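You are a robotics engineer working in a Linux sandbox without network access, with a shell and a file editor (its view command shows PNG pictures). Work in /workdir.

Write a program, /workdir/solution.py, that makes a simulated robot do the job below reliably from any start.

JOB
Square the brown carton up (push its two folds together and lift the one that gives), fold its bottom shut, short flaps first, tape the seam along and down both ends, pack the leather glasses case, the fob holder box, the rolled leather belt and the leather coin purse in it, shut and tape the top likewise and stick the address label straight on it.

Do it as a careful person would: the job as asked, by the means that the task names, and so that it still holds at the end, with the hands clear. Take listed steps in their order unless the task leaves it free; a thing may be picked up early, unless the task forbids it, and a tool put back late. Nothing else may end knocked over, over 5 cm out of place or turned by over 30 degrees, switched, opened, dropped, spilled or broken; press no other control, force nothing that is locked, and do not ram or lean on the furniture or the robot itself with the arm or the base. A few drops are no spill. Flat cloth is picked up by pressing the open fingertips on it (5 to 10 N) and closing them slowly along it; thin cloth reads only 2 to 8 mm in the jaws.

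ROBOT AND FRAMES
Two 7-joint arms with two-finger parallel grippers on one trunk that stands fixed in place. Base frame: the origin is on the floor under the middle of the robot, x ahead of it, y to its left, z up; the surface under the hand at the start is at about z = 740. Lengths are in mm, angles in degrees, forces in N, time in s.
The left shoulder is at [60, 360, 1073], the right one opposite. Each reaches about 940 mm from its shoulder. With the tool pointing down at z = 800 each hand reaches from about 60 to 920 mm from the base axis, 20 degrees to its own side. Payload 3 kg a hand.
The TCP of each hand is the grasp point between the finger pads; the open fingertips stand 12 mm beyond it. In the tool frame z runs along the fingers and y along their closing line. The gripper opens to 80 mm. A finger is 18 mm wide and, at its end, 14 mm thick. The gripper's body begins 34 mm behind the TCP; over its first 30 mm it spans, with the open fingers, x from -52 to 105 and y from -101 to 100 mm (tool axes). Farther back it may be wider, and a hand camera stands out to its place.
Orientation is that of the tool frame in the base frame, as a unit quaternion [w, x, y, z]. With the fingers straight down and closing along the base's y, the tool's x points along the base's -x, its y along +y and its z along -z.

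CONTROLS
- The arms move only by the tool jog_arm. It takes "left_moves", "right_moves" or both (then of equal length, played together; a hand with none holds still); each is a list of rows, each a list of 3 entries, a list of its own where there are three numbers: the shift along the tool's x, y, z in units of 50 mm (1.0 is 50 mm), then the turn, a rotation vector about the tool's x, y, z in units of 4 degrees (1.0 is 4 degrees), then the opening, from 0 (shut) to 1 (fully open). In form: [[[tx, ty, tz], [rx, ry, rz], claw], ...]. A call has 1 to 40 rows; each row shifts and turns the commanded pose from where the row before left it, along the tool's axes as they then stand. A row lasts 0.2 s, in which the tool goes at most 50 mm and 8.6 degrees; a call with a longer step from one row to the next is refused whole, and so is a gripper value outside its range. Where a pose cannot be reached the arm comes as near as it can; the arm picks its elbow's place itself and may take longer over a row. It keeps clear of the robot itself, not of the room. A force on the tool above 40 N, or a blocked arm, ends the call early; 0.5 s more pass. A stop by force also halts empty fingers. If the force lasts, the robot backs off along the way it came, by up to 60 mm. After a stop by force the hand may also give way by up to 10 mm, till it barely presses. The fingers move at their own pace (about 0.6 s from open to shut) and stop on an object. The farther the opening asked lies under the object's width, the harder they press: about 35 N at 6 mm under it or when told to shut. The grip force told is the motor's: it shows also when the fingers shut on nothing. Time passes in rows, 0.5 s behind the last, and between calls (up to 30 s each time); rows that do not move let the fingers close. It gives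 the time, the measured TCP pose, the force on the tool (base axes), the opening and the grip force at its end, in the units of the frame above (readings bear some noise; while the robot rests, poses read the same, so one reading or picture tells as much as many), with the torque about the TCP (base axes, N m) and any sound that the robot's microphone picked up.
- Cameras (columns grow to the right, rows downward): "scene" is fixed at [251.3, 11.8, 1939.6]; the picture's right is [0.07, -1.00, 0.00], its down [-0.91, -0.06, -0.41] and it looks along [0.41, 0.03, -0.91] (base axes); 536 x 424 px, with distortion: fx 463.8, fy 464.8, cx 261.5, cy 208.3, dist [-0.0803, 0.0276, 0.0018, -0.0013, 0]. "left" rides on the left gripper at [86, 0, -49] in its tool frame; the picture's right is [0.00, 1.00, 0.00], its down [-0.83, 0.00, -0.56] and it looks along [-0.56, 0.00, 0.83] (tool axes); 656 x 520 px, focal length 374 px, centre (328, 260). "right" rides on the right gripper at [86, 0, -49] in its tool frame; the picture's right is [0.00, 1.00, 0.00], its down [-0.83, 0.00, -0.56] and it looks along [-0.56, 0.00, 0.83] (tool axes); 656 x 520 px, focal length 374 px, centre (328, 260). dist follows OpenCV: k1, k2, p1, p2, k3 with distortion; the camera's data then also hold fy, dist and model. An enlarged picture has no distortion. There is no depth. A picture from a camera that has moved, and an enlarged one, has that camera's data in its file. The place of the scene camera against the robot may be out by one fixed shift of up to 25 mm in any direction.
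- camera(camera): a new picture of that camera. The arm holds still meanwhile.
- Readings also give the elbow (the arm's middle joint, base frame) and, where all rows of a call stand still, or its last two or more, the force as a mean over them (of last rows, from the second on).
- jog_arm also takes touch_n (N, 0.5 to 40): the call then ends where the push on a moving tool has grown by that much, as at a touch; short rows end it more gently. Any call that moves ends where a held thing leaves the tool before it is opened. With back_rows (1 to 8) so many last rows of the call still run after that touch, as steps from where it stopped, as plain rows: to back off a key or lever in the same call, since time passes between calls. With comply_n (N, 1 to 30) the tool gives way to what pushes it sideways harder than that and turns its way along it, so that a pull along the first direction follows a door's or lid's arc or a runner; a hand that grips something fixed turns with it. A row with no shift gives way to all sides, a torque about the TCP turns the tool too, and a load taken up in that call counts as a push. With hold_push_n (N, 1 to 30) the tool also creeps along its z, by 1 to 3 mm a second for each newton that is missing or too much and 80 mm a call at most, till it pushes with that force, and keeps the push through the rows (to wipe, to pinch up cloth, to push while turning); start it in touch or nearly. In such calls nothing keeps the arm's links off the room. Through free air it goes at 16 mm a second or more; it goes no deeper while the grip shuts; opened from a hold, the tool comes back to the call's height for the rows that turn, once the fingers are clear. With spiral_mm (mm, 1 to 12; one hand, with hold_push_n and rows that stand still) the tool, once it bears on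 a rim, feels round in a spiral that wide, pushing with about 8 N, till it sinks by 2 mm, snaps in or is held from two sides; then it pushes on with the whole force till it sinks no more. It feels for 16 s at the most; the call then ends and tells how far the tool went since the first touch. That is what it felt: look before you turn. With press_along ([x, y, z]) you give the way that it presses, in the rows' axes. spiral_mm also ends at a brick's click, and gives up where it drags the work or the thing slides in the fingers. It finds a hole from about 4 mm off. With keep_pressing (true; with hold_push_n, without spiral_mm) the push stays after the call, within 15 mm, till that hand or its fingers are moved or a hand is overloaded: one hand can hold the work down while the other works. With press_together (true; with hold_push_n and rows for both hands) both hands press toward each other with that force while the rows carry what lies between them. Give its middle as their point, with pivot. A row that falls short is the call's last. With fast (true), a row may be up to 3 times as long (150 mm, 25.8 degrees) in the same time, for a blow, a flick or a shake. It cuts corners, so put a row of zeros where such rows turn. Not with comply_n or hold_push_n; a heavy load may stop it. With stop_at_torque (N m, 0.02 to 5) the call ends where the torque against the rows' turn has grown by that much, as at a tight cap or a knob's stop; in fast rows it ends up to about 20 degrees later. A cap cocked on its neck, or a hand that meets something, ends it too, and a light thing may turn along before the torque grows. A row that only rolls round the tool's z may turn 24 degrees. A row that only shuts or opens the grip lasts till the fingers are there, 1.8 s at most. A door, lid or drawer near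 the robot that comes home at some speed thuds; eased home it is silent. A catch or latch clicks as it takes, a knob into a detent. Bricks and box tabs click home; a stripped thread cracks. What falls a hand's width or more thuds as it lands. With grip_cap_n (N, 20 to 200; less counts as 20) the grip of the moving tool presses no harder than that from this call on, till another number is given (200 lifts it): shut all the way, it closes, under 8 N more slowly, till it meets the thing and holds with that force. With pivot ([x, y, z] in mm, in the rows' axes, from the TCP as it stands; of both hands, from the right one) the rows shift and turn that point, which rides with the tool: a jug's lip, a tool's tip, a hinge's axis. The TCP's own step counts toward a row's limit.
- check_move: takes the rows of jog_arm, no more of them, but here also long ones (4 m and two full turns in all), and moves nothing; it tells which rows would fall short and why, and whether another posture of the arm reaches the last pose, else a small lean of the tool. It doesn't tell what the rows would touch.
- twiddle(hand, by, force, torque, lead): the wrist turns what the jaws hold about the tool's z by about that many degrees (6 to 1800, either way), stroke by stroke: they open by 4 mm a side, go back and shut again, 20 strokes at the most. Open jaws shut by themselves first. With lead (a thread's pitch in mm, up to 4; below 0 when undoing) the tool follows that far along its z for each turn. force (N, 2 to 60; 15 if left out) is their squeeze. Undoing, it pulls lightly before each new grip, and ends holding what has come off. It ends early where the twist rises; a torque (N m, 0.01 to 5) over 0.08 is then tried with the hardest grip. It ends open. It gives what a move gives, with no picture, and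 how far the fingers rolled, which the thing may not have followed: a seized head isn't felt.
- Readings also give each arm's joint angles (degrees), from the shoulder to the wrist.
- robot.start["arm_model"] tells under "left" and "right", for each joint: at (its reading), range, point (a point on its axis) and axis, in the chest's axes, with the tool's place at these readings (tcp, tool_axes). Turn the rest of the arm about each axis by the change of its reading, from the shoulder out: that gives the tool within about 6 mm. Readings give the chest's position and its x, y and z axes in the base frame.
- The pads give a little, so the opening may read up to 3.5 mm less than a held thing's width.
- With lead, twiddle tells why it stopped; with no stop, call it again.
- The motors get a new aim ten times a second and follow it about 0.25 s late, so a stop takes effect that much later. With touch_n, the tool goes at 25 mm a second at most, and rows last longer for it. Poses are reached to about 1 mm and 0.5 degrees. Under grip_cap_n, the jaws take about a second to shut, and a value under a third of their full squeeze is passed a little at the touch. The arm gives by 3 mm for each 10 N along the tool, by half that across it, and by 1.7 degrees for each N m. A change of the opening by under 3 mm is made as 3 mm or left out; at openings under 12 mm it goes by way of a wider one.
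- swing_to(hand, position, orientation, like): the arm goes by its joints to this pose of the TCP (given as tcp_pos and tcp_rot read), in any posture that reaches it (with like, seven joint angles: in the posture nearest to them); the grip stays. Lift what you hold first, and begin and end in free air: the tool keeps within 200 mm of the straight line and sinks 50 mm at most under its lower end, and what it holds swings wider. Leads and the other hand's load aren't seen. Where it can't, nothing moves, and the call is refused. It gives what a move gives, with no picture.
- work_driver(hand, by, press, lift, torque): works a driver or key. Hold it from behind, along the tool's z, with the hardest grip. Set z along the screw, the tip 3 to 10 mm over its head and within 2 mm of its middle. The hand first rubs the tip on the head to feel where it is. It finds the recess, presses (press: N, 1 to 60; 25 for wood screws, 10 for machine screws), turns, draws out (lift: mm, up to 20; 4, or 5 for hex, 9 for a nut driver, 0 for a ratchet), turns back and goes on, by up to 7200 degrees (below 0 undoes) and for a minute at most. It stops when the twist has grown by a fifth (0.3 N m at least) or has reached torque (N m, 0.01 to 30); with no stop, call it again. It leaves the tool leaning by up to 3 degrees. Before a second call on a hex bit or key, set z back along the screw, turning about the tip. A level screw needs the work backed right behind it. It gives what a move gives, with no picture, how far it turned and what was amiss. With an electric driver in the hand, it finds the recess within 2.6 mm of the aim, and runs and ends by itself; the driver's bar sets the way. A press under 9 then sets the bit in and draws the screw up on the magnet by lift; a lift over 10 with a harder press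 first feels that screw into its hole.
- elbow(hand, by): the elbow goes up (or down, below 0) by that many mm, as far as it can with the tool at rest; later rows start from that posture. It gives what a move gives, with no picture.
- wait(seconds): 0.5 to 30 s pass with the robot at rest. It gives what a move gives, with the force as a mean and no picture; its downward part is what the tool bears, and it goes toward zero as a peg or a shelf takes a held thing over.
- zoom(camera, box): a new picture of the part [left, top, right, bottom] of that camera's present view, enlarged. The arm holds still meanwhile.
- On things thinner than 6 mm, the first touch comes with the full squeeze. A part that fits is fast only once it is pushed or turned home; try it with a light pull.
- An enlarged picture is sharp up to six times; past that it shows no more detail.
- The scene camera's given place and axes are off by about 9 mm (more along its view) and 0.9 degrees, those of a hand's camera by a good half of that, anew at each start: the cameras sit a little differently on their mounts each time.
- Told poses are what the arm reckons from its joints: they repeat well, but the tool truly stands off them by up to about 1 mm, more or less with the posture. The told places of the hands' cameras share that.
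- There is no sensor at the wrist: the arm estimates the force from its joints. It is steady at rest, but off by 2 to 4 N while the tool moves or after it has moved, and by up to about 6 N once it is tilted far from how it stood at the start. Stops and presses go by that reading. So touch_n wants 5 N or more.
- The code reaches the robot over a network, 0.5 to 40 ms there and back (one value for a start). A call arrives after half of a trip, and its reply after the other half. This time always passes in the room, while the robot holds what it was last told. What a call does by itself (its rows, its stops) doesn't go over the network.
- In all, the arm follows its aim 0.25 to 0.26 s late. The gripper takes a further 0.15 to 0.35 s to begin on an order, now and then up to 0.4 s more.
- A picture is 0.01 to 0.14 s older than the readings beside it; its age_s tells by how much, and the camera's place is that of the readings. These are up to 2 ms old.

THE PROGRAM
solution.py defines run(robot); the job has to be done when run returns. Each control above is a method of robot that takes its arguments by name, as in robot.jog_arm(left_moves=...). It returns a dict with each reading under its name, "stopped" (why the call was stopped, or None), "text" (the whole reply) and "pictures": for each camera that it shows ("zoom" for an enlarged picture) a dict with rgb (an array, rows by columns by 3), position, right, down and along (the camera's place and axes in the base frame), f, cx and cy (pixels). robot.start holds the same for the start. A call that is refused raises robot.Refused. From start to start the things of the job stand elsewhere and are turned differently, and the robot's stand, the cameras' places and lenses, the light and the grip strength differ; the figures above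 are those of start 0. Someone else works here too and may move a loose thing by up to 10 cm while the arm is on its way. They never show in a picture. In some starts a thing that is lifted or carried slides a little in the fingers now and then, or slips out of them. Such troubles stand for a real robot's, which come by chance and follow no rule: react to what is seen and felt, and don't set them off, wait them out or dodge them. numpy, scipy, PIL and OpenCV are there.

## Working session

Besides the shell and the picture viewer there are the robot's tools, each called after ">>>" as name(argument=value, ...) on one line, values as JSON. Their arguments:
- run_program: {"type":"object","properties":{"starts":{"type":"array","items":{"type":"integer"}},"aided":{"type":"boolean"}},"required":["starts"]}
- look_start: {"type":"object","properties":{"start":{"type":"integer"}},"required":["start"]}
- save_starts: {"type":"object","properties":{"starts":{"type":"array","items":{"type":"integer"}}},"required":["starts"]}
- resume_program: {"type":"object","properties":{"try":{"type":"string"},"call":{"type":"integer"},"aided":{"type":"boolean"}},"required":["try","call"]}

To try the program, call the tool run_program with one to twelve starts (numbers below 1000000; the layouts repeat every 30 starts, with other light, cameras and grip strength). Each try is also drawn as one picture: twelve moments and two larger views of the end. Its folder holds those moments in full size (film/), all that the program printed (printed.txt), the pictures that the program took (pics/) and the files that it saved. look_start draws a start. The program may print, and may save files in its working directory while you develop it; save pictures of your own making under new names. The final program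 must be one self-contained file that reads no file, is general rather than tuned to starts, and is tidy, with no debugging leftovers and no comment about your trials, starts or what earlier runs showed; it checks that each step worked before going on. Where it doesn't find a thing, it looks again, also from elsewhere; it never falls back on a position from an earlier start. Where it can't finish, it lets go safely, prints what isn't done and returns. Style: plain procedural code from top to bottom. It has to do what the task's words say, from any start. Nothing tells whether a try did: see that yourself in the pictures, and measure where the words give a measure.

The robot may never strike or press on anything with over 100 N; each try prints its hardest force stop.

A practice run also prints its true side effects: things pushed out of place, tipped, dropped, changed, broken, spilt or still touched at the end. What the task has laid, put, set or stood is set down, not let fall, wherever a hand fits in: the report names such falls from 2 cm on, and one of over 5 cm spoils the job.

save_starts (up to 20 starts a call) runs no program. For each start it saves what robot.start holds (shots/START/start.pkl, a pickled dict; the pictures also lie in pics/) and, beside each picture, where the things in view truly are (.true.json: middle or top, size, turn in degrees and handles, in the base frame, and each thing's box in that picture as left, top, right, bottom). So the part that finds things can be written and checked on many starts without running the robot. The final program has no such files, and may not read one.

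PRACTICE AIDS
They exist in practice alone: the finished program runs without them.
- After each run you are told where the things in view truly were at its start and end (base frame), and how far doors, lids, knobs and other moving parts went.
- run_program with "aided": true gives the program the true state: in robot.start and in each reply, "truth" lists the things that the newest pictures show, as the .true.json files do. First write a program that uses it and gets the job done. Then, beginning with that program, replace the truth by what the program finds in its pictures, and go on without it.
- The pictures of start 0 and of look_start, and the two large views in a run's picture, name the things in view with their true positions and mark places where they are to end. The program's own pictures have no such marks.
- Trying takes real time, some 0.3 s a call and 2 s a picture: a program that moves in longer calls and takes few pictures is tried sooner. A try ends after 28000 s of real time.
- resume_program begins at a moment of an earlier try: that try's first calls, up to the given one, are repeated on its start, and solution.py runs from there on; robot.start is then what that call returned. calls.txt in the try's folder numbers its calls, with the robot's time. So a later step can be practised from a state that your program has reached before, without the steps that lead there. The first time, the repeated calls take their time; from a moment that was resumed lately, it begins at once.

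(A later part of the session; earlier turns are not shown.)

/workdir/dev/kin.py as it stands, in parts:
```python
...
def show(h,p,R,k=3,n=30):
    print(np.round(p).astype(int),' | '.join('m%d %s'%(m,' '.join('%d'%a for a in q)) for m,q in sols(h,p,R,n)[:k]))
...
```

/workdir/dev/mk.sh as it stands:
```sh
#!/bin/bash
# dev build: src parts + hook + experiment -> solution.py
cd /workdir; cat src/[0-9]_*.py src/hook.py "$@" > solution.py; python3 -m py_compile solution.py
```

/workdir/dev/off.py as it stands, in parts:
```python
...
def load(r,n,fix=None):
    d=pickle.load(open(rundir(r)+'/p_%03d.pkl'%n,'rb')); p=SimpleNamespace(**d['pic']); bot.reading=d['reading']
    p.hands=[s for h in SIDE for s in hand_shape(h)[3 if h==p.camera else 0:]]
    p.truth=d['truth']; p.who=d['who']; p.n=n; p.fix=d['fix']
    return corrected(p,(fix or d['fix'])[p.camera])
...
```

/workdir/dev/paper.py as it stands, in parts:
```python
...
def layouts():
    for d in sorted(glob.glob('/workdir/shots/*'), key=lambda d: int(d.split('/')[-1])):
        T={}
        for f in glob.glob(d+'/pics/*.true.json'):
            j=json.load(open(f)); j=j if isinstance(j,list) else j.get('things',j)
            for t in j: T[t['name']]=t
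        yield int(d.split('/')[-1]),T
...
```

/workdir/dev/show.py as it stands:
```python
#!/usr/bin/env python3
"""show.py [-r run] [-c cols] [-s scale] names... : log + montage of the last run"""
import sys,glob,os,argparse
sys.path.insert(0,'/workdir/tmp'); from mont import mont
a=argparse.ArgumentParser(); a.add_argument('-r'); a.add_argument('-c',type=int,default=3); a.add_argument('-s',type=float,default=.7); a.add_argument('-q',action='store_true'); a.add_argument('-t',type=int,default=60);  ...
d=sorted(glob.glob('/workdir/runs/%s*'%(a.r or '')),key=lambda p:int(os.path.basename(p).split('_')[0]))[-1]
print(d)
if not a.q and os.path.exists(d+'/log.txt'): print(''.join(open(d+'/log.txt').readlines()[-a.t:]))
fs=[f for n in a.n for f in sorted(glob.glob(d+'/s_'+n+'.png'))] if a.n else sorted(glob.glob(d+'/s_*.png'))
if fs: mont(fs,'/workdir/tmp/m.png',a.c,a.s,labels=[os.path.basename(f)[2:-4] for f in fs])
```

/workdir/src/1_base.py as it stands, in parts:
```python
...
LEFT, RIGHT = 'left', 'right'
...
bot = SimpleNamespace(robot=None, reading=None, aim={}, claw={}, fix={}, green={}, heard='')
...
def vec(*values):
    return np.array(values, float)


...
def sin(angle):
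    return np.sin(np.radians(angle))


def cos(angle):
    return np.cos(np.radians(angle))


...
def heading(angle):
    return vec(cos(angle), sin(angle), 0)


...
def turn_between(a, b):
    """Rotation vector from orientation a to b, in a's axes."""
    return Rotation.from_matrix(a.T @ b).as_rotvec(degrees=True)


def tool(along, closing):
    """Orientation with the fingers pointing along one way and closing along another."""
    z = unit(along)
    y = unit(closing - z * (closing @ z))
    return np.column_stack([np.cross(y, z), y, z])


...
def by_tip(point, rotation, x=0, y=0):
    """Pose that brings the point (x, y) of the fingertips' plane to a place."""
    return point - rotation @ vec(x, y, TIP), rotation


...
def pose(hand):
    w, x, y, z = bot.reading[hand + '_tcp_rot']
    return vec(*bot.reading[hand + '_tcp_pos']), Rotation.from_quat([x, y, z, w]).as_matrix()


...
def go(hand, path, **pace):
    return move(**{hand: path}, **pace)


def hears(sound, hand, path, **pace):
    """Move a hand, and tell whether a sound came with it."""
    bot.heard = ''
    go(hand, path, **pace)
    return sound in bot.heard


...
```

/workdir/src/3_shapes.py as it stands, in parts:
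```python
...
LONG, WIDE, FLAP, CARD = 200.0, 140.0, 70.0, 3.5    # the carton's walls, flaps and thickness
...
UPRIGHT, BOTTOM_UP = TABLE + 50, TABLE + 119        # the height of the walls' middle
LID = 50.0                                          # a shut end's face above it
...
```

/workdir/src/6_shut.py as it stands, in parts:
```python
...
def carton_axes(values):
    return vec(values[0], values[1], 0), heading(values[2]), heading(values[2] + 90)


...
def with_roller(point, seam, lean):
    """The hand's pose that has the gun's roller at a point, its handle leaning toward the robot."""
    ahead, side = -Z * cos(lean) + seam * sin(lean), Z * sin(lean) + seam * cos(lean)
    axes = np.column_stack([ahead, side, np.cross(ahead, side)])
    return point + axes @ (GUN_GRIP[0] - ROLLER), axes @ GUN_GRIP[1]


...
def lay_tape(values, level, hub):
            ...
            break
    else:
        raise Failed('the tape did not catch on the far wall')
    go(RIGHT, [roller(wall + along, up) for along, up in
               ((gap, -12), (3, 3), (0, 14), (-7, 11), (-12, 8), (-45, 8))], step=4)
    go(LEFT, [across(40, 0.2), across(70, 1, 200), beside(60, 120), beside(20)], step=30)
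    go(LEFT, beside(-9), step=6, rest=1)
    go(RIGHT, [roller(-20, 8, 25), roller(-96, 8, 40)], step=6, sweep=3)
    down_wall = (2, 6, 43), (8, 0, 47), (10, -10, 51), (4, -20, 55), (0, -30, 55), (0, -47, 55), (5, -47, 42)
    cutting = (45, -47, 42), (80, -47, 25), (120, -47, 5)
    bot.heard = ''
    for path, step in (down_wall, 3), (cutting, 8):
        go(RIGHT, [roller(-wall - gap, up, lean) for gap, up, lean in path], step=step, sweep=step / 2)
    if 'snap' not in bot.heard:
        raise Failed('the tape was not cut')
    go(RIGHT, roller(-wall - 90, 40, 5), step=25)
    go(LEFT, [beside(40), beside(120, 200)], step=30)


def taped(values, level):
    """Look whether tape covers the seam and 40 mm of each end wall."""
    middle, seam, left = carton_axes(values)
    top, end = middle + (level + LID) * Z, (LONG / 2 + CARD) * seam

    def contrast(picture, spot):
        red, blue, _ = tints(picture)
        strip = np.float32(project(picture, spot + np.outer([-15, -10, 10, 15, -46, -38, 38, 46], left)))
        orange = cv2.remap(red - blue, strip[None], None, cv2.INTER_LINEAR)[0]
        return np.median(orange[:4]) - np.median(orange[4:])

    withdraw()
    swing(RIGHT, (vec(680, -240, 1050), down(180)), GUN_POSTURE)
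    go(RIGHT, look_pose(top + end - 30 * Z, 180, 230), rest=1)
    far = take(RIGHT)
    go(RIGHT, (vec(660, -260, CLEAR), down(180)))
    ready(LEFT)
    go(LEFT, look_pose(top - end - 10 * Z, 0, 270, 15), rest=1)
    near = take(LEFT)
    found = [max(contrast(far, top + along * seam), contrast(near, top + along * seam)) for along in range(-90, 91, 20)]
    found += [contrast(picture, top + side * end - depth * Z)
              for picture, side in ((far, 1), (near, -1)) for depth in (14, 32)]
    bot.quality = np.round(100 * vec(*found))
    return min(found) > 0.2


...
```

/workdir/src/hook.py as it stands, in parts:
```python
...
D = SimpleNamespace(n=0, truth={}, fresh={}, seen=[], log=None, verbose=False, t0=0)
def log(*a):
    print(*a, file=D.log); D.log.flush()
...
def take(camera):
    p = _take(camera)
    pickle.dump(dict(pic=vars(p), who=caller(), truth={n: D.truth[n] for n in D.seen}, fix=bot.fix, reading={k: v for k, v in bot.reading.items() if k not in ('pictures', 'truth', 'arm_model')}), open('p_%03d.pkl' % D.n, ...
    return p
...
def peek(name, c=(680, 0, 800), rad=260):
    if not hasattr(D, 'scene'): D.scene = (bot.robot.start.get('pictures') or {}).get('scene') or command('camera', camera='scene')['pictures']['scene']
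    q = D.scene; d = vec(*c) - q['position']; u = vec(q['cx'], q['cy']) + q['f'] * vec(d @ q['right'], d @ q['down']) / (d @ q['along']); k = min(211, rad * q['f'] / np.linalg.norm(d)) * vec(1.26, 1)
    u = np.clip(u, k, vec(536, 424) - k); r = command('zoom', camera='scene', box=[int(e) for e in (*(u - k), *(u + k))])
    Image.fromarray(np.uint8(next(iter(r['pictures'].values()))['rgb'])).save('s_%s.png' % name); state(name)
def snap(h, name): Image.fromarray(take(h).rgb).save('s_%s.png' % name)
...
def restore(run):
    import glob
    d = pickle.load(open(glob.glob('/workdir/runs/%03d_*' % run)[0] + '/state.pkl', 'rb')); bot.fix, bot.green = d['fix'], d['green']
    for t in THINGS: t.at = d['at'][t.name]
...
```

>>> resume_program(try="076_start4", call=397, aided=true)

```text
start 4: the program ran to its end; ended at 770 s after 48 calls; force stops 0; side effects: none; picture: runs/082_start4/film.png
truly, at the start (base frame, mm): brown carton middle [712.0, 93.0, 742.0], turned -81.0 degrees; leather glasses case middle [825.0, 335.0, 761.0], turned -93.0 degrees; brown carton inside top [670.0, 86.0, 813.0], turned -81.0 degrees; fob holder box middle [730.0, 335.0, 763.0], turned -86.0 degrees; rolled leather belt middle [635.0, 385.0, 760.0], turned 120.0 degrees; leather coin purse middle [638.0, 285.0, 757.0], turned -2.0 degrees; address label middle [773.0, -411.0, 815.0], turned -112.0 degrees; brown carton back bottom flap middle [650.0, -58.0, 751.0], turned to 0.0 degrees (shut 90.0, open 0.0); brown carton right bottom flap middle [659.0, -88.0, 744.0], turned to -0.0 degrees (shut 90.0, open 0.0); brown carton back wall middle [733.0, -46.0, 751.0], turned to 178.0 degrees (shut 90.0, open 0.0); red tape gun middle [725.0, -253.0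, 769.0], turned 3.0 degrees; brown carton front bottom flap middle [629.0, 80.0, 742.0], turned to 0.0 degrees (shut 90.0, open 0.0); brown carton left bottom flap middle [628.0, 110.0, 748.0], turned to 0.0 degrees (shut 90.0, open 0.0); brown carton back top flap middle [816.0, -33.0, 751.0], turned to 0.0 degrees (shut 90.0, open 0.0); brown carton left wall middle [707.0, 122.0, 748.0], turned to 2.0 degrees (shut 90.0, open 0.0)
truly, at the end (base frame, mm): brown carton middle [651.0, 37.0, 790.0], turned 0.0 degrees; address label middle [773.0, -411.0, 815.0], turned -112.0 degrees; brown carton left top flap middle [586.0, -35.0, 834.0], turned to 90.0 degrees (shut 90.0, open 0.0); brown carton left wall middle [550.0, -35.0, 790.0], turned to 89.9 degrees (shut 90.0, open 0.0); brown carton front top flap middle [652.0, 2.0, 838.0], turned to 90.3 degrees (shut 90.0, open 0.0); brown carton back top flap middle [652.0, -71.0, 838.0], turned to 90.3 degrees (shut 90.0, open 0.0); brown carton left bottom flap middle [586.0, -35.0, 745.0], turned to 89.7 degrees (shut 90.0, open 0.0); brown carton back wall middle [652.0, -106.0, 790.0], turned to 90.1 degrees (shut 90.0, open 0.0); red tape gun middle [728.0, -254.0, 769.0], turned 2.0 degrees; brown carton right top flap middle [718.0, -34.0, 834.0], turned to 90.0 degrees (shut 90.0, open 0.0); label feeder middle [797.0, -421.0, 777.0], turned -112.0 degrees
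truly, parts that move: brown carton back bottom flap turns from 90 (shut) to 0 (open) degrees: 0 at the start, 0 to 90.2 on the way, 90 at the end; brown carton right bottom flap turns from 90 (shut) to 0 (open) degrees: -0 at the start, -0 to 89.8 on the way, 89.7 at the end; brown carton back wall turns from 90 (shut) to 0 (open) degrees: 178 at the start, 90.1 to 178 on the way, 90.1 at the end; brown carton front bottom flap turns from 90 (shut) to 0 (open) degrees: 0 at the start, 0 to 90.2 on the way, 90 at the end; brown carton left bottom flap turns from 90 (shut) to 0 (open) degrees: 0 at the start, 0 to 89.8 on the way, 89.7 at the end; brown carton back top flap turns from 90 (shut) to 0 (open) degrees: 0 at the start, -3.9 to 90.3 on the way, 90.3 at the end; brown carton left wall turns from 90 (shut) to 0 (open) degrees: 2 at the start, 2 to 89.9 on the way, 89.9 at the end; brown carton front top flap turns from 90 (shut) to 0 (open) degrees: -3.6 at the start, -3.6 to 90.3 on the way, 90.3 at the end
```

```bash
cd /workdir; python3 dev/show.py -c 4 -s 1 | sed 's/ [a-z][bt][f]=[0-9]*//g'
```

```text
/workdir/runs/082_start4
1 withdraw:522 l (606 239 1116) e(1 -1 -1) F(0 0 0) o80 
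1 withdraw:522 r (606 -240 1116) e(-0 0 -0) F(-0 0 0) o80 
4 pick_gun:870 r (578 -277 1005) e(0 1 -0) F(1 -0 0) o56 
  see 5 tape gun [ 726.8 -253.5    2.7] q1.8 err [-0.2  0.5 -0.3]
6 pick_gun:870 r (635 -276 886) e(0 0 -0) F(1 1 -1) o56 
  see 7 tape gun [ 727.1 -253.3    2.7] q1.8 err [ 0.1  0.7 -0.3]
8 pick_gun:870 r (656 -274 841) e(0 0 -0) F(0 -0 -0) o56 
  see 9 tape gun [ 727.6 -253.1    2.6] q1.8 err [ 0.6  0.9 -0.4]
10 pick_gun:877 r (673 -274 805) e(-0 0 -0) F(0 0 0) o56 
11 pick_gun:878 r (690 -272 769) e(-0 0 -0) F(1 2 -1) o56 
12 pick_gun:879 r (690 -272 769) e(-0 0 -0) F(-0 1 -1) o22 
14 pick_gun:883 r (690 -273 988) e(-1 -0 -1) F(0 0 -4) o22 
15 lay_tape:924 r (742 -190 1053) e(0 0 -0) F(4 1 -2) o22 
16 lay_tape:925 l (588 -35 926) e(0 0 -0) F(-1 1 1) o80 
17 lay_tape:926 l (588 -35 854) e(1 -0 9) F(-3 2 18) o15 
18 lay_tape:927 r (807 -34 971) e(-0 1 -0) F(1 3 -3) o22 
  slip 19 1234
  ! 20 ['heard: rip']
20 lay_tape:931 r (789 -35 972) e(2 -0 1) F(9 3 -2) o22 
  ! 21 ['heard: rip, rip, rip, rip']
21 lay_tape:935 r (741 -35 1031) e(-1 -0 3) F(4 4 5) o22 
22 lay_tape:937 l (641 26 875) e(0 -0 -0) F(-2 0 2) o80 
23 lay_tape:938 l (641 26 855) e(0 0 9) F(-4 2 21) o79 
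  ! 24 ['heard: rip, rip, rip, rip, rip']
  ! 25 ['heard: rip']
25 lay_tape:939 r (464 -35 1009) e(-1 0 2) F(4 2 2) o22 
  ! 26 ['heard: rip, rip, snap, rip']
  ! 27 ['heard: snap']
27 lay_tape:944 r (445 -35 949) e(-1 0 -0) F(-1 4 -3) o22 
28 lay_tape:944 r (445 -35 976) e(-0 0 1) F(0 4 -2) o22 
29 lay_tape:947 r (474 -35 1063) e(-1 -0 1) F(2 1 -3) o22 
30 lay_tape:948 l (641 226 976) e(-0 -0 1) F(2 -1 -0) o80 
32 return_gun:890 r (690 -273 794) e(-1 -0 -0) F(1 0 -4) o22 
  ! 33 ["stopped in row 12 (right hand): the force on the tool changed by as much as was asked; the commanded pose now lies on the row's line, as far along as the tool got"]
33 return_gun:891 r (690 -272 768) e(0 0 0) F(0 0 -2) o22 
34 return_gun:892 r (690 -272 768) e(0 0 0) F(0 0 0) o48 
35 return_gun:893 r (640 -275 877) e(0 0 -1) F(1 1 -1) o48 
36 withdraw:522 l (642 239 1060) e(0 -1 0) F(3 -2 -1) o80 
36 withdraw:522 r (641 -275 1060) e(1 -0 0) F(-1 -0 2) o80 
  see 40 standing [652 -35   0  90  90  90  83  90] q1.7 err [ 0.2 -0.9] yaw 0.3 ang 90 bt=90 ft=90 lt=90 rt=90
  q [ 29  11   0  97   0  71 -37] [ 15   6   8 105  -1  69 -42]
  taped 48 True [70 66 66 66 66 68 72 72 70 69 74 69 96 97]
real s 138 robot s 770 calls 48
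```

View /workdir/tmp/m.png

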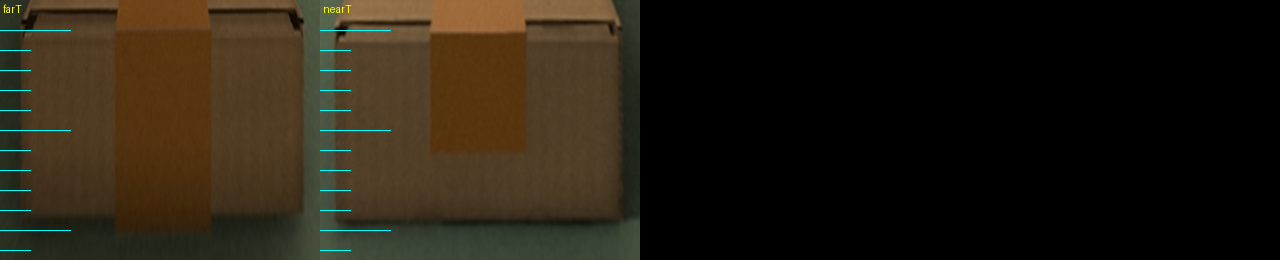

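```bash
cd /workdir; cat > dev/x3.py <<'E'
def main():
    restore(72)
    values=vec(651,-35,0,90,32,89,32,89); level=UPRIGHT
    middle, seam, left = carton_axes(values)
    top, wall = level + LID, LONG / 2 + CARD
    def roller(along, up, lean=0):
        return with_roller(middle + along * seam + (top + up) * Z, seam, lean)
    def beside(up, aside=0):
        point = middle - 10 * seam + (62 + aside) * left + (top + up) * Z
        return (*by_tip(point, tool(-Z * cos(33) - left * sin(33), seam), x=9), 1)
    bot.aim[LEFT]=beside(-9)[:2]; bot.claw[LEFT]=1; bot.aim[RIGHT]=roller(-96,8,40)
    D.verbose=True; bot.heard=''; take(RIGHT)
    for g,d,l in (2, 6, 43), (8, 0, 47), (10, -10, 51), (4, -20, 55), (0, -25, 55),(0,-30,55),(0,-35,55),(0,-40,55), (0, -47, 55), (2,-47,51),(3,-47,47),(5, -47, 42):
        go(RIGHT, roller(-wall-g,d,l), step=3, sweep=1.5); log('     ',g,d,l, turn_between(bot.aim[RIGHT][1],pose(RIGHT)[1]), bot.reading['right_torque'])
        if d in(-30,-47): snap(RIGHT,'r%d_%d'%(d,l))
    peek('z',(560,-35,820),90)
E
dev/mk.sh dev/x3.py
```

```text
(no output)
```

>>> resume_program(try="082_start4", call=422, aided=true)

```text
start 4: the program ran to its end; ended at 731 s after 20 calls; force stops 0; side effects: carton front top is still touched; tape gun is still touched; picture: runs/083_start4/film.png
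truly, at the start (base frame, mm): brown carton middle [712.0, 93.0, 742.0], turned -81.0 degrees; leather glasses case middle [825.0, 335.0, 761.0], turned -93.0 degrees; brown carton inside top [670.0, 86.0, 813.0], turned -81.0 degrees; fob holder box middle [730.0, 335.0, 763.0], turned -86.0 degrees; rolled leather belt middle [635.0, 385.0, 760.0], turned 120.0 degrees; leather coin purse middle [638.0, 285.0, 757.0], turned -2.0 degrees; address label middle [773.0, -411.0, 815.0], turned -112.0 degrees; brown carton back bottom flap middle [650.0, -58.0, 751.0], turned to 0.0 degrees (shut 90.0, open 0.0); brown carton right bottom flap middle [659.0, -88.0, 744.0], turned to -0.0 degrees (shut 90.0, open 0.0); brown carton back wall middle [733.0, -46.0, 751.0], turned to 178.0 degrees (shut 90.0, open 0.0); red tape gun middle [725.0, -253.0, 769.0], turned 3.0 degrees; brown carton front bottom flap middle [629.0, 80.0, 742.0], turned to 0.0 degrees (shut 90.0, open 0.0); brown carton left bottom flap middle [628.0, 110.0, 748.0], turned to 0.0 degrees (shut 90.0, open 0.0); brown carton back top flap middle [816.0, -33.0, 751.0], turned to 0.0 degrees (shut 90.0, open 0.0); brown carton left wall middle [707.0, 122.0, 748.0], turned to 2.0 degrees (shut 90.0, open 0.0)
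truly, at the end (base frame, mm): brown carton middle [652.0, 37.0, 790.0], turned 0.0 degrees; fob holder box middle [607.0, -37.0, 794.0], turned -179.0 degrees; leather coin purse middle [694.0, -37.0, 816.0], turned 0.0 degrees; address label middle [773.0, -411.0, 815.0], turned -112.0 degrees; brown carton front top flap middle [652.0, 2.0, 838.0], turned to 90.3 degrees (shut 90.0, open 0.0); red tape gun middle [483.0, -36.0, 932.0], turned 0.0 degrees; brown carton left top flap middle [586.0, -35.0, 834.0], turned to 90.0 degrees (shut 90.0, open 0.0); brown carton back top flap middle [653.0, -71.0, 838.0], turned to 90.3 degrees (shut 90.0, open 0.0); brown carton right top flap middle [719.0, -34.0, 834.0], turned to 90.0 degrees (shut 90.0, open 0.0); brown carton front bottom flap middle [652.0, 2.0, 742.0], turned to 90.0 degrees (shut 90.0, open 0.0); brown carton left wall middle [551.0, -35.0, 790.0], turned to 89.9 degrees (shut 90.0, open 0.0); brown carton back wall middle [653.0, -106.0, 790.0], turned to 90.1 degrees (shut 90.0, open 0.0); brown carton back bottom flap middle [653.0, -71.0, 742.0], turned to 90.0 degrees (shut 90.0, open 0.0); order board middle [730.0, 335.0, 743.0], turned -90.0 degrees; carton leaflet middle [1044.0, 41.0, 873.0], turned -105.0 degrees
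truly, parts that move: brown carton back bottom flap turns from 90 (shut) to 0 (open) degrees: 0 at the start, 0 to 90 on the way, 90 at the end; brown carton right bottom flap turns from 90 (shut) to 0 (open) degrees: -0 at the start, -0 to -0 on the way, -0 at the end; brown carton back wall turns from 90 (shut) to 0 (open) degrees: 178 at the start, 90.1 to 178 on the way, 90.1 at the end; brown carton front bottom flap turns from 90 (shut) to 0 (open) degrees: 0 at the start, 0 to 90 on the way, 90 at the end; brown carton left bottom flap turns from 90 (shut) to 0 (open) degrees: 0 at the start, 0 to 0 on the way, 0 at the end; brown carton back top flap turns from 90 (shut) to 0 (open) degrees: 0 at the start, 0 to 90.3 on the way, 90.3 at the end; brown carton left wall turns from 90 (shut) to 0 (open) degrees: 2 at the start, 2 to 89.9 on the way, 89.9 at the end; brown carton front top flap turns from 90 (shut) to 0 (open) degrees: 30.3 at the start, 30.3 to 90.3 on the way, 90.3 at the end
```

```bash
cd /workdir; python3 dev/show.py -c 3 -s .7 r-30_55 r-47_42 z | sed 's/ [a-z][bt][f]=[0-9]*//g'
```

```text
/workdir/runs/083_start4
2 main:1335 r (446 -35 1000) e(-1 -0 -0) F(3 2 -3) o22 
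      2 6 43 [-0.3  0.1  0.1] [-0.27, 0.31, 0.02]
3 main:1335 r (430 -35 987) e(-1 0 0) F(3 2 -3) o22 [  24   -7    8  154  127   50 -201]
      8 0 47 [-0.3  0.1  0.4] [-0.23, 0.24, 0.04]
4 main:1335 r (418 -35 970) e(-1 0 1) F(1 2 -1) o22 [  -3   -6   35  156  132   55 -208]
      10 -10 51 [-0.2 -0.2  0.2] [-0.35, 0.61, 0.06]
  ! 5 ['heard: rip']
5 main:1335 r (413 -35 949) e(-2 -0 -1) F(-3 3 -2) o22 [ -48  -16   82  158  138   66 -207]
      4 -20 55 [-0.9 -0.2  1.1] [-0.32, 1.24, 0.19]
6 main:1335 r (416 -35 944) e(-3 -0 -1) F(-6 3 -2) o22 [ -53  -16   87  157  138   67 -207]
      0 -25 55 [-1.2 -0.3  1.4] [-0.36, 1.43, 0.11]
7 main:1335 r (416 -35 939) e(-3 0 -1) F(-6 4 -2) o22 [ -56  -17   90  157  138   68 -207]
      0 -30 55 [-1.2 -0.3  1.3] [-0.39, 1.45, 0.22]
  ! 9 ['heard: rip']
9 main:1335 r (416 -35 934) e(-3 0 -1) F(-5 3 -2) o22 [ -58  -22   93  158  140   71 -205]
      0 -35 55 [-1.3 -0.3  1.4] [-0.31, 1.36, 0.26]
10 main:1335 r (416 -35 929) e(-3 0 -1) F(-4 3 -3) o22 [ -59  -26   95  158  142   74 -203]
      0 -40 55 [-1.2 -0.3  1.3] [-0.29, 1.39, 0.24]
  ! 11 ['heard: snap, rip']
11 main:1335 r (416 -35 922) e(-3 -0 -1) F(-4 4 -2) o22 [ -62  -26   98  158  143   75 -203]
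      0 -47 55 [-1.2 -0.1  1.3] [-0.37, 1.41, 0.36]
13 main:1335 r (424 -36 931) e(-2 -0 -1) F(-2 4 -4) o22 
      2 -47 51 [-0.9 -0.2  0.7] [-0.3, 0.9, -0.06]
15 main:1335 r (434 -35 940) e(-1 -0 -0) F(-2 3 -3) o22 
      3 -47 47 [-0.8 -0.   0.7] [-0.5, 0.75, -0.08]
  ! 17 ['heard: snap']
17 main:1335 r (445 -35 949) e(-1 0 0) F(1 4 -4) o22 
      5 -47 42 [-0.4 -0.   0.1] [-0.37, 0.72, 0.15]
  ## 20 z @652,37,790 y0.0 t90 bw=90
real s 38 robot s 730 calls 20
```

View /workdir/tmp/m.png

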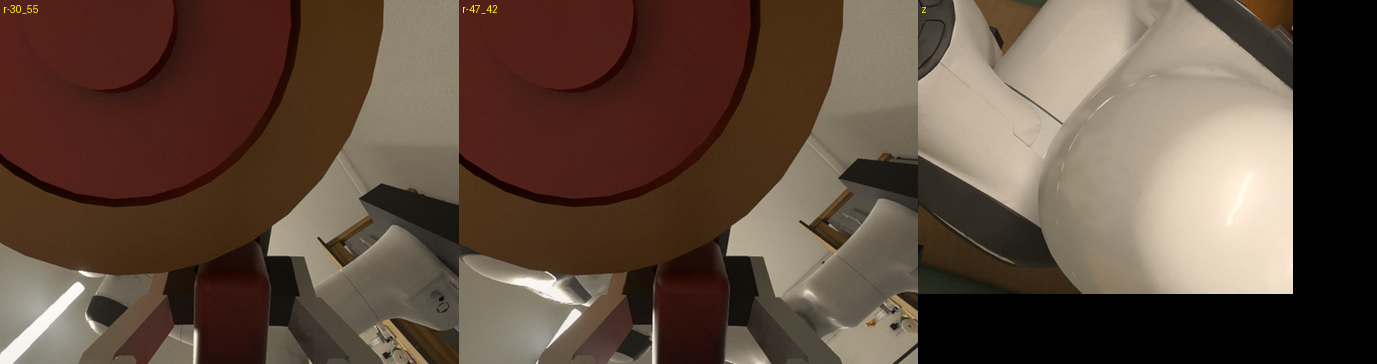

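```bash
cd /workdir
python3 - <<'E'
s=open('src/6_shut.py').read()
s=s.replace("-49)","-46)")
s=s.replace("down_wall = (2, 6, 43), (8, 0, 47), (10, -10, 51), (4, -20, 55), (0, -30, 55), (0, -47, 55), (5, -47, 42)\n    cutting = (45, -47, 42), (80, -47, 25), (120, -47, 5)\n    bot.heard = ''\n    for path, step in (down_wall, 3), (cutting, 8):\n        go(RIGHT, [roller(-wall - gap, up, lean) for gap, up, lean in path], step=step, sweep=step / 2)\n    if 'snap' not in bot.heard:",
"""go(RIGHT, [roller(-wall - gap, up, lean) for gap, up, lean in
               ((1, 5, 43), (7, 0, 46), (8, -8, 49), (2, -14, 52), (0, -20, 53), (0, -40, 53))], step=3, sweep=1.5)
    cutting = (3, -42, 46), (6, -44, 40), (45, -44, 40), (80, -44, 25), (120, -44, 5)
    if not hears('snap', RIGHT, [roller(-wall - gap, up, lean) for gap, up, lean in cutting], step=8, sweep=2.5):""")
s=s.replace("for depth in (14, 32)]","for depth in (14, 32, 52)]").replace("return min(found) > 0.2","return min(np.delete(found, [12, 15])) > 0.2")
open('src/6_shut.py','w').write(s)
E
cat > tmp/t2.py <<'E'
exec(open('/workdir/dev/off.py').read())
p=load(77,9); im=Image.fromarray(p.rgb).rotate(180).crop((170,0,430,170)).resize((1040,680),Image.LANCZOS); im.save('/workdir/tmp/g0.png')
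E
python3 tmp/t2.py; cat runs/045_*/log.txt | cut -c1-220; cat runs/046_*/log.txt | cut -c1-200; ls runs/045_*/s_* runs/046_*/s_*; python3 - <<'E'
exec(open('/workdir/dev/paper.py').read())
for k,T in layouts():
    if k<2: print(T['address label'], T.get('label feeder'))
print([ (int(T['address label']['centre'][0]),int(T['address label']['centre'][1]),int(T['address label']['yaw'])) for k,T in layouts() if 'address label' in T])
E
```

```text
  ## 2 0 @702,84,859 y158.0 t90 bbf=89 bw=90 fbf=88 lbf=89 rbf=89
[ 0. -1.  0.]
4 swing r [ 14.  31. -26. 134. -30. -33. -61.] 
6 at r (725 -405 824) e(-1 0 0|0) F(0 2 0) o36
  lab at {'centre': [774.0, -405.0, 815.0], 'size': [76.0, 114.0, 0.0], 'yaw': -90.0, 'tilt': 0, 'foot_top_z': [814.0, 816.0]} [0.1 1.5 0.3] 36.1
8 g r (725 -405 834) e(-1 0 10|2) F(-5 4 17) o4
  lab g {'centre': [777.0, -405.0, 824.0], 'size': [76.0, 114.0, 0.0], 'yaw': -90.0, 'tilt': 0, 'foot_top_z': [815.0, 833.0]} [-5.1  3.6 17.3] 4.0
10 peel r (718 -405 840) e(3 0 6|1) F(6 2 9) o1
  lab 0 {'centre': [764.0, -405.0, 838.0], 'size': [76.0, 114.0, 0.0], 'yaw': -90.0, 'tilt': 38, 'foot_top_z': [815.0, 860.0]} [5.7 2.2 8.7] 1.3
12 peel r (695 -405 852) e(-0 0 -1|0) F(0 0 2) o0
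  lab 1 {'centre': [747.0, -405.0, 833.0], 'size': [76.0, 114.0, 0.0], 'yaw': -90.0, 'tilt': 13, 'foot_top_z': [815.0, 851.0]} [0.  0.3 1.8] 0.2
14 peel r (666 -405 884) e(0 0 0|0) F(1 1 1) o0
  lab 2 {'centre': [712.0, -405.0, 848.0], 'size': [76.0, 114.0, 0.0], 'yaw': -90.0, 'tilt': 36, 'foot_top_z': [815.0, 882.0]} [1.  1.4 1.2] 0.2
16 peel r (625 -405 923) e(-0 0 -0|0) F(2 0 -1) o0
  lab 3 {'centre': [660.0, -405.0, 876.0], 'size': [76.0, 114.0, 0.0], 'yaw': -90.0, 'tilt': 55, 'foot_top_z': [831.0, 922.0]} [ 1.6  0.2 -0.7] 0.2
  ## 18 5 @702,84,859 y158.0 t90 bw=90 fbf=88 rbf=89
  q [-15   4  16 126  -1  51   2] [ 18  20 -30 144 -30 -31 -65]
  ## 2 0 @702,84,859 y158.0 t90 bw=90 fbf=88 rbf=89
[675.5  17.5   0. ] [ 0.9 -0.4 -0. ]
4 over r (676 44 1042) e(0 -1 0|0) F(0 0 1) o0
  q [-15   4  16 126  -1  51   2] [-108  -32  141   96  -31   40   -6]
  lab over {'centre': [709.0, 30.0, 995.0], 'yaw': -112.0, 'tilt': 55, 'foot_top_z': [950.0, 1040.0]} [0.  0.4 0.9] 0.2
7 dn r (676 45 1007) e(0 0 1|0) F(1 1 2) o0
  lab 95 {'centre': [709.0, 31.0, 960.0], 'yaw': -112.0, 'tilt': 55, 'foot_top_z': [915.0, 1006.0]} [1.1 1.1 1.5] 0.2
10 dn r (671 46 997) e(0 -0 1|0) F(2 0 2) o0
  lab 85 {'centre': [707.0, 32.0, 953.0], 'yaw': -112.0, 'tilt': 50, 'foot_top_z': [910.0, 996.0]} [1.5 0.3 1.8] 0.2
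13 dn r (658 52 982) e(0 -0 1|0) F(1 3 1) o0
  lab 70 {'centre': [699.0, 35.0, 945.0], 'yaw': -112.0, 'tilt': 39, 'foot_top_z': [910.0, 981.0]} [1.4 3.  1.3] 0.2
16 dn r (646 57 962) e(0 0 2|0) F(0 1 2) o0
  lab 50 {'centre': [693.0, 38.0, 935.0], 'yaw': -112.0, 'tilt': 26, 'foot_top_z': [910.0, 961.0]} [0.1 0.9 1.6] 0.2
19 dn r (639 59 942) e(1 -0 1|0) F(1 -0 2) o0
  lab 30 {'centre': [688.0, 40.0, 925.0], 'yaw': -112.0, 'tilt': 3, 'foot_top_z': [910.0, 941.0]} [ 1.3 -0.1  1.8] 0.2
22 dn r (637 61 938) e(1 0 4|1) F(3 1 7) o0
  lab 22 {'centre': [685.0, 41.0, 923.0], 'yaw': -112.0, 'tilt': 1, 'foot_top_z': [909.0, 937.0]} [2.8 0.8 7.2] 0.4
26 press l (732 34 927) e(5 10 8|5) F(15 24 14) o32
  lab p {'centre': [684.0, 31.0, 920.0], 'yaw': -114.0, 'tilt': 1, 'foot_top_z': [909.0, 931.0]} [-13.9 -19.5  -1.3] 2.2
  lab open {'centre': [680.0, 28.0, 919.0], 'yaw': -114.0, 'tilt': 1, 'foot_top_z': [909.0, 928.0]} [ -8.  -15.    8.4] 22.0
  lab back {'centre': [667.0, 34.0, 919.0], 'yaw': -115.0, 'tilt': 8, 'foot_top_z': [909.0, 928.0]} [  4.4 -24.1   7.6] 22.7
  lab back {'centre': [659.0, 26.0, 910.0], 'yaw': -116.0, 'tilt': 1, 'foot_top_z': [909.0, 912.0]} [0.4 1.3 0.5] 24.4
37  r (570 31 960) e(84 126 -43|0) F(-1 2 -1) o24
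    !  ['right hand out of reach, approached as far as the arm can: row 2 (row 2: the arm would meet the other arm; short by 16.0 mm and 0.0 degrees)']
38 wipe l (712 28 922) e(73 -31 3|0) F(5 2 6) o32
    !  ['left hand out of reach, approached as far as the arm can: row 3 (row 3: the arm would meet the other arm; short by 8.0 mm and 0.0 degrees)']
  lab w {'centre': [645.0, 32.0, 910.0], 'yaw': -116.0, 'tilt': 1, 'foot_top_z': [909.0, 911.0]} [-1.3  0.7  0.1] 24.4
42  l (633 107 1008) e(33 -243 -42|16) F(7 1 -2) o32
    ! stopped in row 3 (left hand): the force on the tool passed its limit at 40 N (the readings are from after the  []
  ## 43 7 @664,76,859 y155.0 t90 bbf=88 bw=90 fbf=89 lbf=89 rbf=89
  lab end {'centre': [643.0, 33.0, 910.0], 'yaw': -116.0, 'tilt': 1, 'foot_top_z': [909.0, 911.0]} [-6.5 -0.7  3.6] 24.4
runs/045_start27/s_0.pkl
runs/045_start27/s_0.png
runs/045_start27/s_1.pkl
runs/045_start27/s_1.png
runs/045_start27/s_2.pkl
runs/045_start27/s_2.png
runs/045_start27/s_3.pkl
runs/045_start27/s_3.png
runs/045_start27/s_4_0.pkl
runs/045_start27/s_4_0.png
runs/045_start27/s_4_1.pkl
runs/045_start27/s_4_1.png
runs/045_start27/s_4_2.pkl
runs/045_start27/s_4_2.png
runs/045_start27/s_4_3.pkl
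runs/045_start27/s_4_3.png
runs/045_start27/s_5.pkl
runs/045_start27/s_5.png
runs/046_start27/s_0.pkl
runs/046_start27/s_0.png
runs/046_start27/s_1.pkl
runs/046_start27/s_1.png
runs/046_start27/s_2_005.pkl
runs/046_start27/s_2_005.png
runs/046_start27/s_2_015.pkl
runs/046_start27/s_2_015.png
runs/046_start27/s_2_030.pkl
runs/046_start27/s_2_030.png
runs/046_start27/s_2_050.pkl
runs/046_start27/s_2_050.png
runs/046_start27/s_2_070.pkl
runs/046_start27/s_2_070.png
runs/046_start27/s_2_078.pkl
runs/046_start27/s_2_078.png
runs/046_start27/s_3.pkl
runs/046_start27/s_3.png
runs/046_start27/s_4.pkl
runs/046_start27/s_4.png
runs/046_start27/s_5.pkl
runs/046_start27/s_5.png
runs/046_start27/s_6.pkl
runs/046_start27/s_6.png
runs/046_start27/s_7.pkl
runs/046_start27/s_7.png
{'name': 'address label', 'centre': [746.0, -430.0, 815.0], 'size': [76.0, 114.0, 0.0], 'yaw': -55.0, 'tilt': 0, 'foot_top_z': [814.0, 816.0]} None
{'name': 'address label', 'centre': [783.0, -413.0, 815.0], 'size': [76.0, 114.0, 0.0], 'yaw': -104.0, 'tilt': 0, 'foot_top_z': [814.0, 816.0]} None
[(746, -430, -55), (783, -413, -104), (809, -433, -95), (771, -415, -105), (773, -411, -112), (808, -418, -68), (788, -418, -120), (775, -399, -99), (732, -425, -78), (791, -431, -99), (734, -407, -94), (796, -412, -104), (757, -415, -84), (773, -423, -100), (791, -421, -87), (800, -422, -111), (745, -397, -115), (753, -390, -95), (790, -430, -71), (797, -409, -80), (755, -413, -112), (740, -457, -64), (772, -407, -75), (809, -441, -82), (784, -415, -109), (765, -412, -111), (772, -394, -88), (774, -405, -90), (774, -405, -90), (774, -405, -90)]
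```

View /workdir/tmp/g0.png

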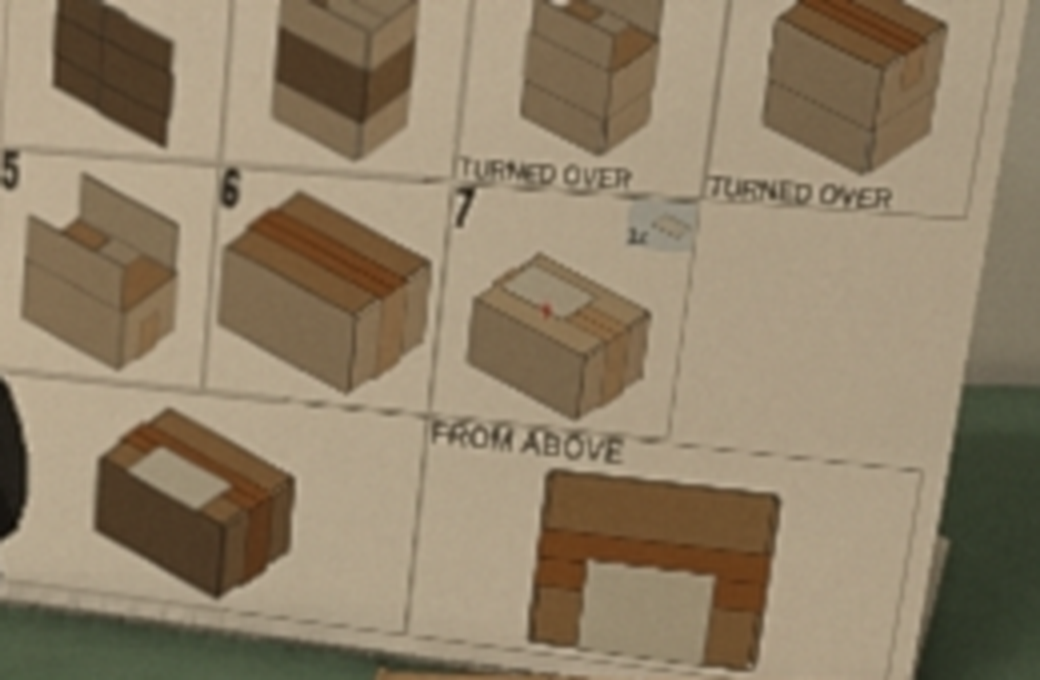

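```bash
cd /workdir; python3 dev/show.py -q -r 045 -c 3 -s .7 1 2 3 4_0 4_3 5
```

```text
/workdir/runs/045_start27
```

View /workdir/tmp/m.png

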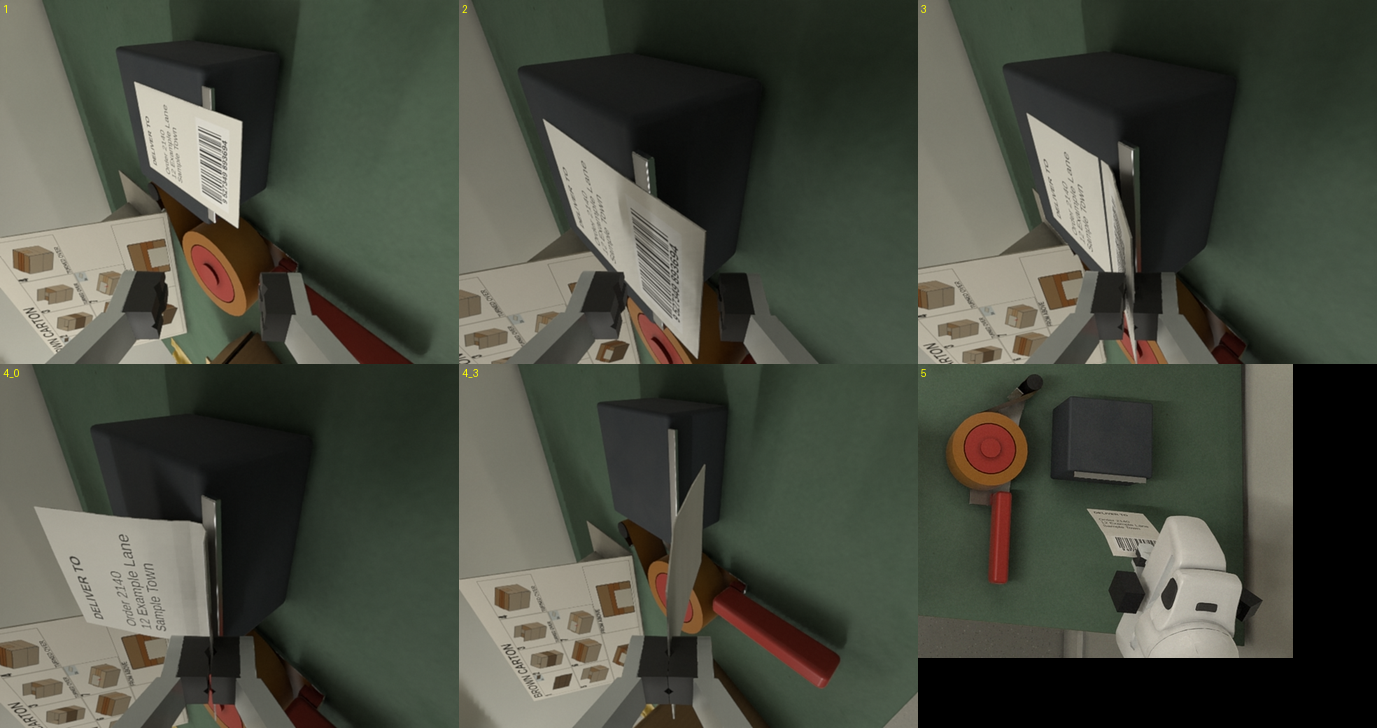

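```bash
cd /workdir; cat > tmp/k7.py <<'E'
exec(open('/workdir/dev/paper.py').read()); import kin
def P(x,y,z,hd,side,T=45,back=0):
    d=heading(hd); R=tool(d*cos(T)-Z*sin(T), side*(d*sin(T)+Z*cos(T)))
    return by_tip(vec(x,y,z)-33*d-(5+back)*R[:,2],R)
for side in 1,-1:
    print('side',side,'camera y',P(0,0,0,0,side)[1][1,0].round(1))
    for x,y,hd in (746,-430,35),(788,-418,-30),(809,-433,-5),(734,-407,-4),(745,-397,-25):
        kin.show('right',*P(x,y,815,hd,side),k=4,n=40)
    kin.show('right',*P(650,-7,860,0,side),k=4,n=40)
E
python3 tmp/k7.py
```

```text
side 1 camera y 1.0
[ 709 -456  827] m62 0 35 -12 111 95 35 -37 | m42 -47 43 41 113 67 9 -31 | m33 112 -60 -127 118 -31 0 45 | m33 -67 60 52 118 -30 0 44
[ 749 -395  827] m53 -22 40 21 105 -110 28 -149 | m34 23 45 -33 101 -97 1 -136 | m25 -121 -73 121 103 102 12 62 | m19 35 52 -30 109 52 -13 87
[ 764 -429  827] m37 39 56 -45 100 126 19 -2 | m34 -38 49 30 96 -129 10 -164 | m26 -126 -72 116 104 129 34 14 | m9 -9 45 6 113 6 -23 80
[ 689 -404  827] m26 -114 -69 114 120 137 37 7 | m26 -63 54 55 117 -137 26 -172 | m25 54 53 -54 116 138 25 -9
[ 704 -378  827] m44 -6 33 3 112 -119 18 -134 | m39 -47 46 48 116 -124 40 -153 | m37 56 60 -50 107 124 4 27 | m26 -113 -72 119 111 119 15 44
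[605  -7 872] m58 18 28 16 115 -101 28 -147 | m44 59 31 -29 114 -90 11 -144 | m35 -84 -58 126 115 81 2 76 | m32 93 55 -50 116 77 0 79
side -1 camera y -1.0
[ 709 -456  827] m35 110 -63 -127 116 -43 2 -124 | m32 -61 54 53 119 19 0 -176 | m29 -73 69 56 113 -62 7 -111 | m9 49 77 -74 115 130 82 -199
[ 749 -395  827] m51 -4 38 0 104 -105 18 35 | m45 -44 51 47 107 -118 43 21 | m34 124 -64 -117 109 -126 55 13 | m24 -120 -74 120 103 103 13 -117
[ 764 -429  827] m36 -56 61 52 101 -127 23 -5 | m36 123 -61 -127 101 -127 23 -5 | m35 47 63 -54 102 127 26 -173 | m23 -124 -75 114 104 130 36 -163
[ 689 -404  827] m26 63 65 -63 119 137 34 -176 | m26 107 -66 -115 119 -137 35 -4 | m26 -67 59 59 118 -137 30 2 | m26 -112 -72 112 120 137 39 -169
[ 704 -378  827] m44 -6 33 3 112 -119 18 44 | m39 -49 47 50 117 -124 42 24 | m36 58 62 -51 108 123 5 -150 | m34 120 -59 -117 119 -129 52 17
[605  -7 872] m58 25 28 8 115 -100 26 33 | m51 -15 42 54 117 -112 48 24 | m29 -99 -43 125 117 -70 -3 27 | m27 82 44 -56 118 -63 -5 21
```

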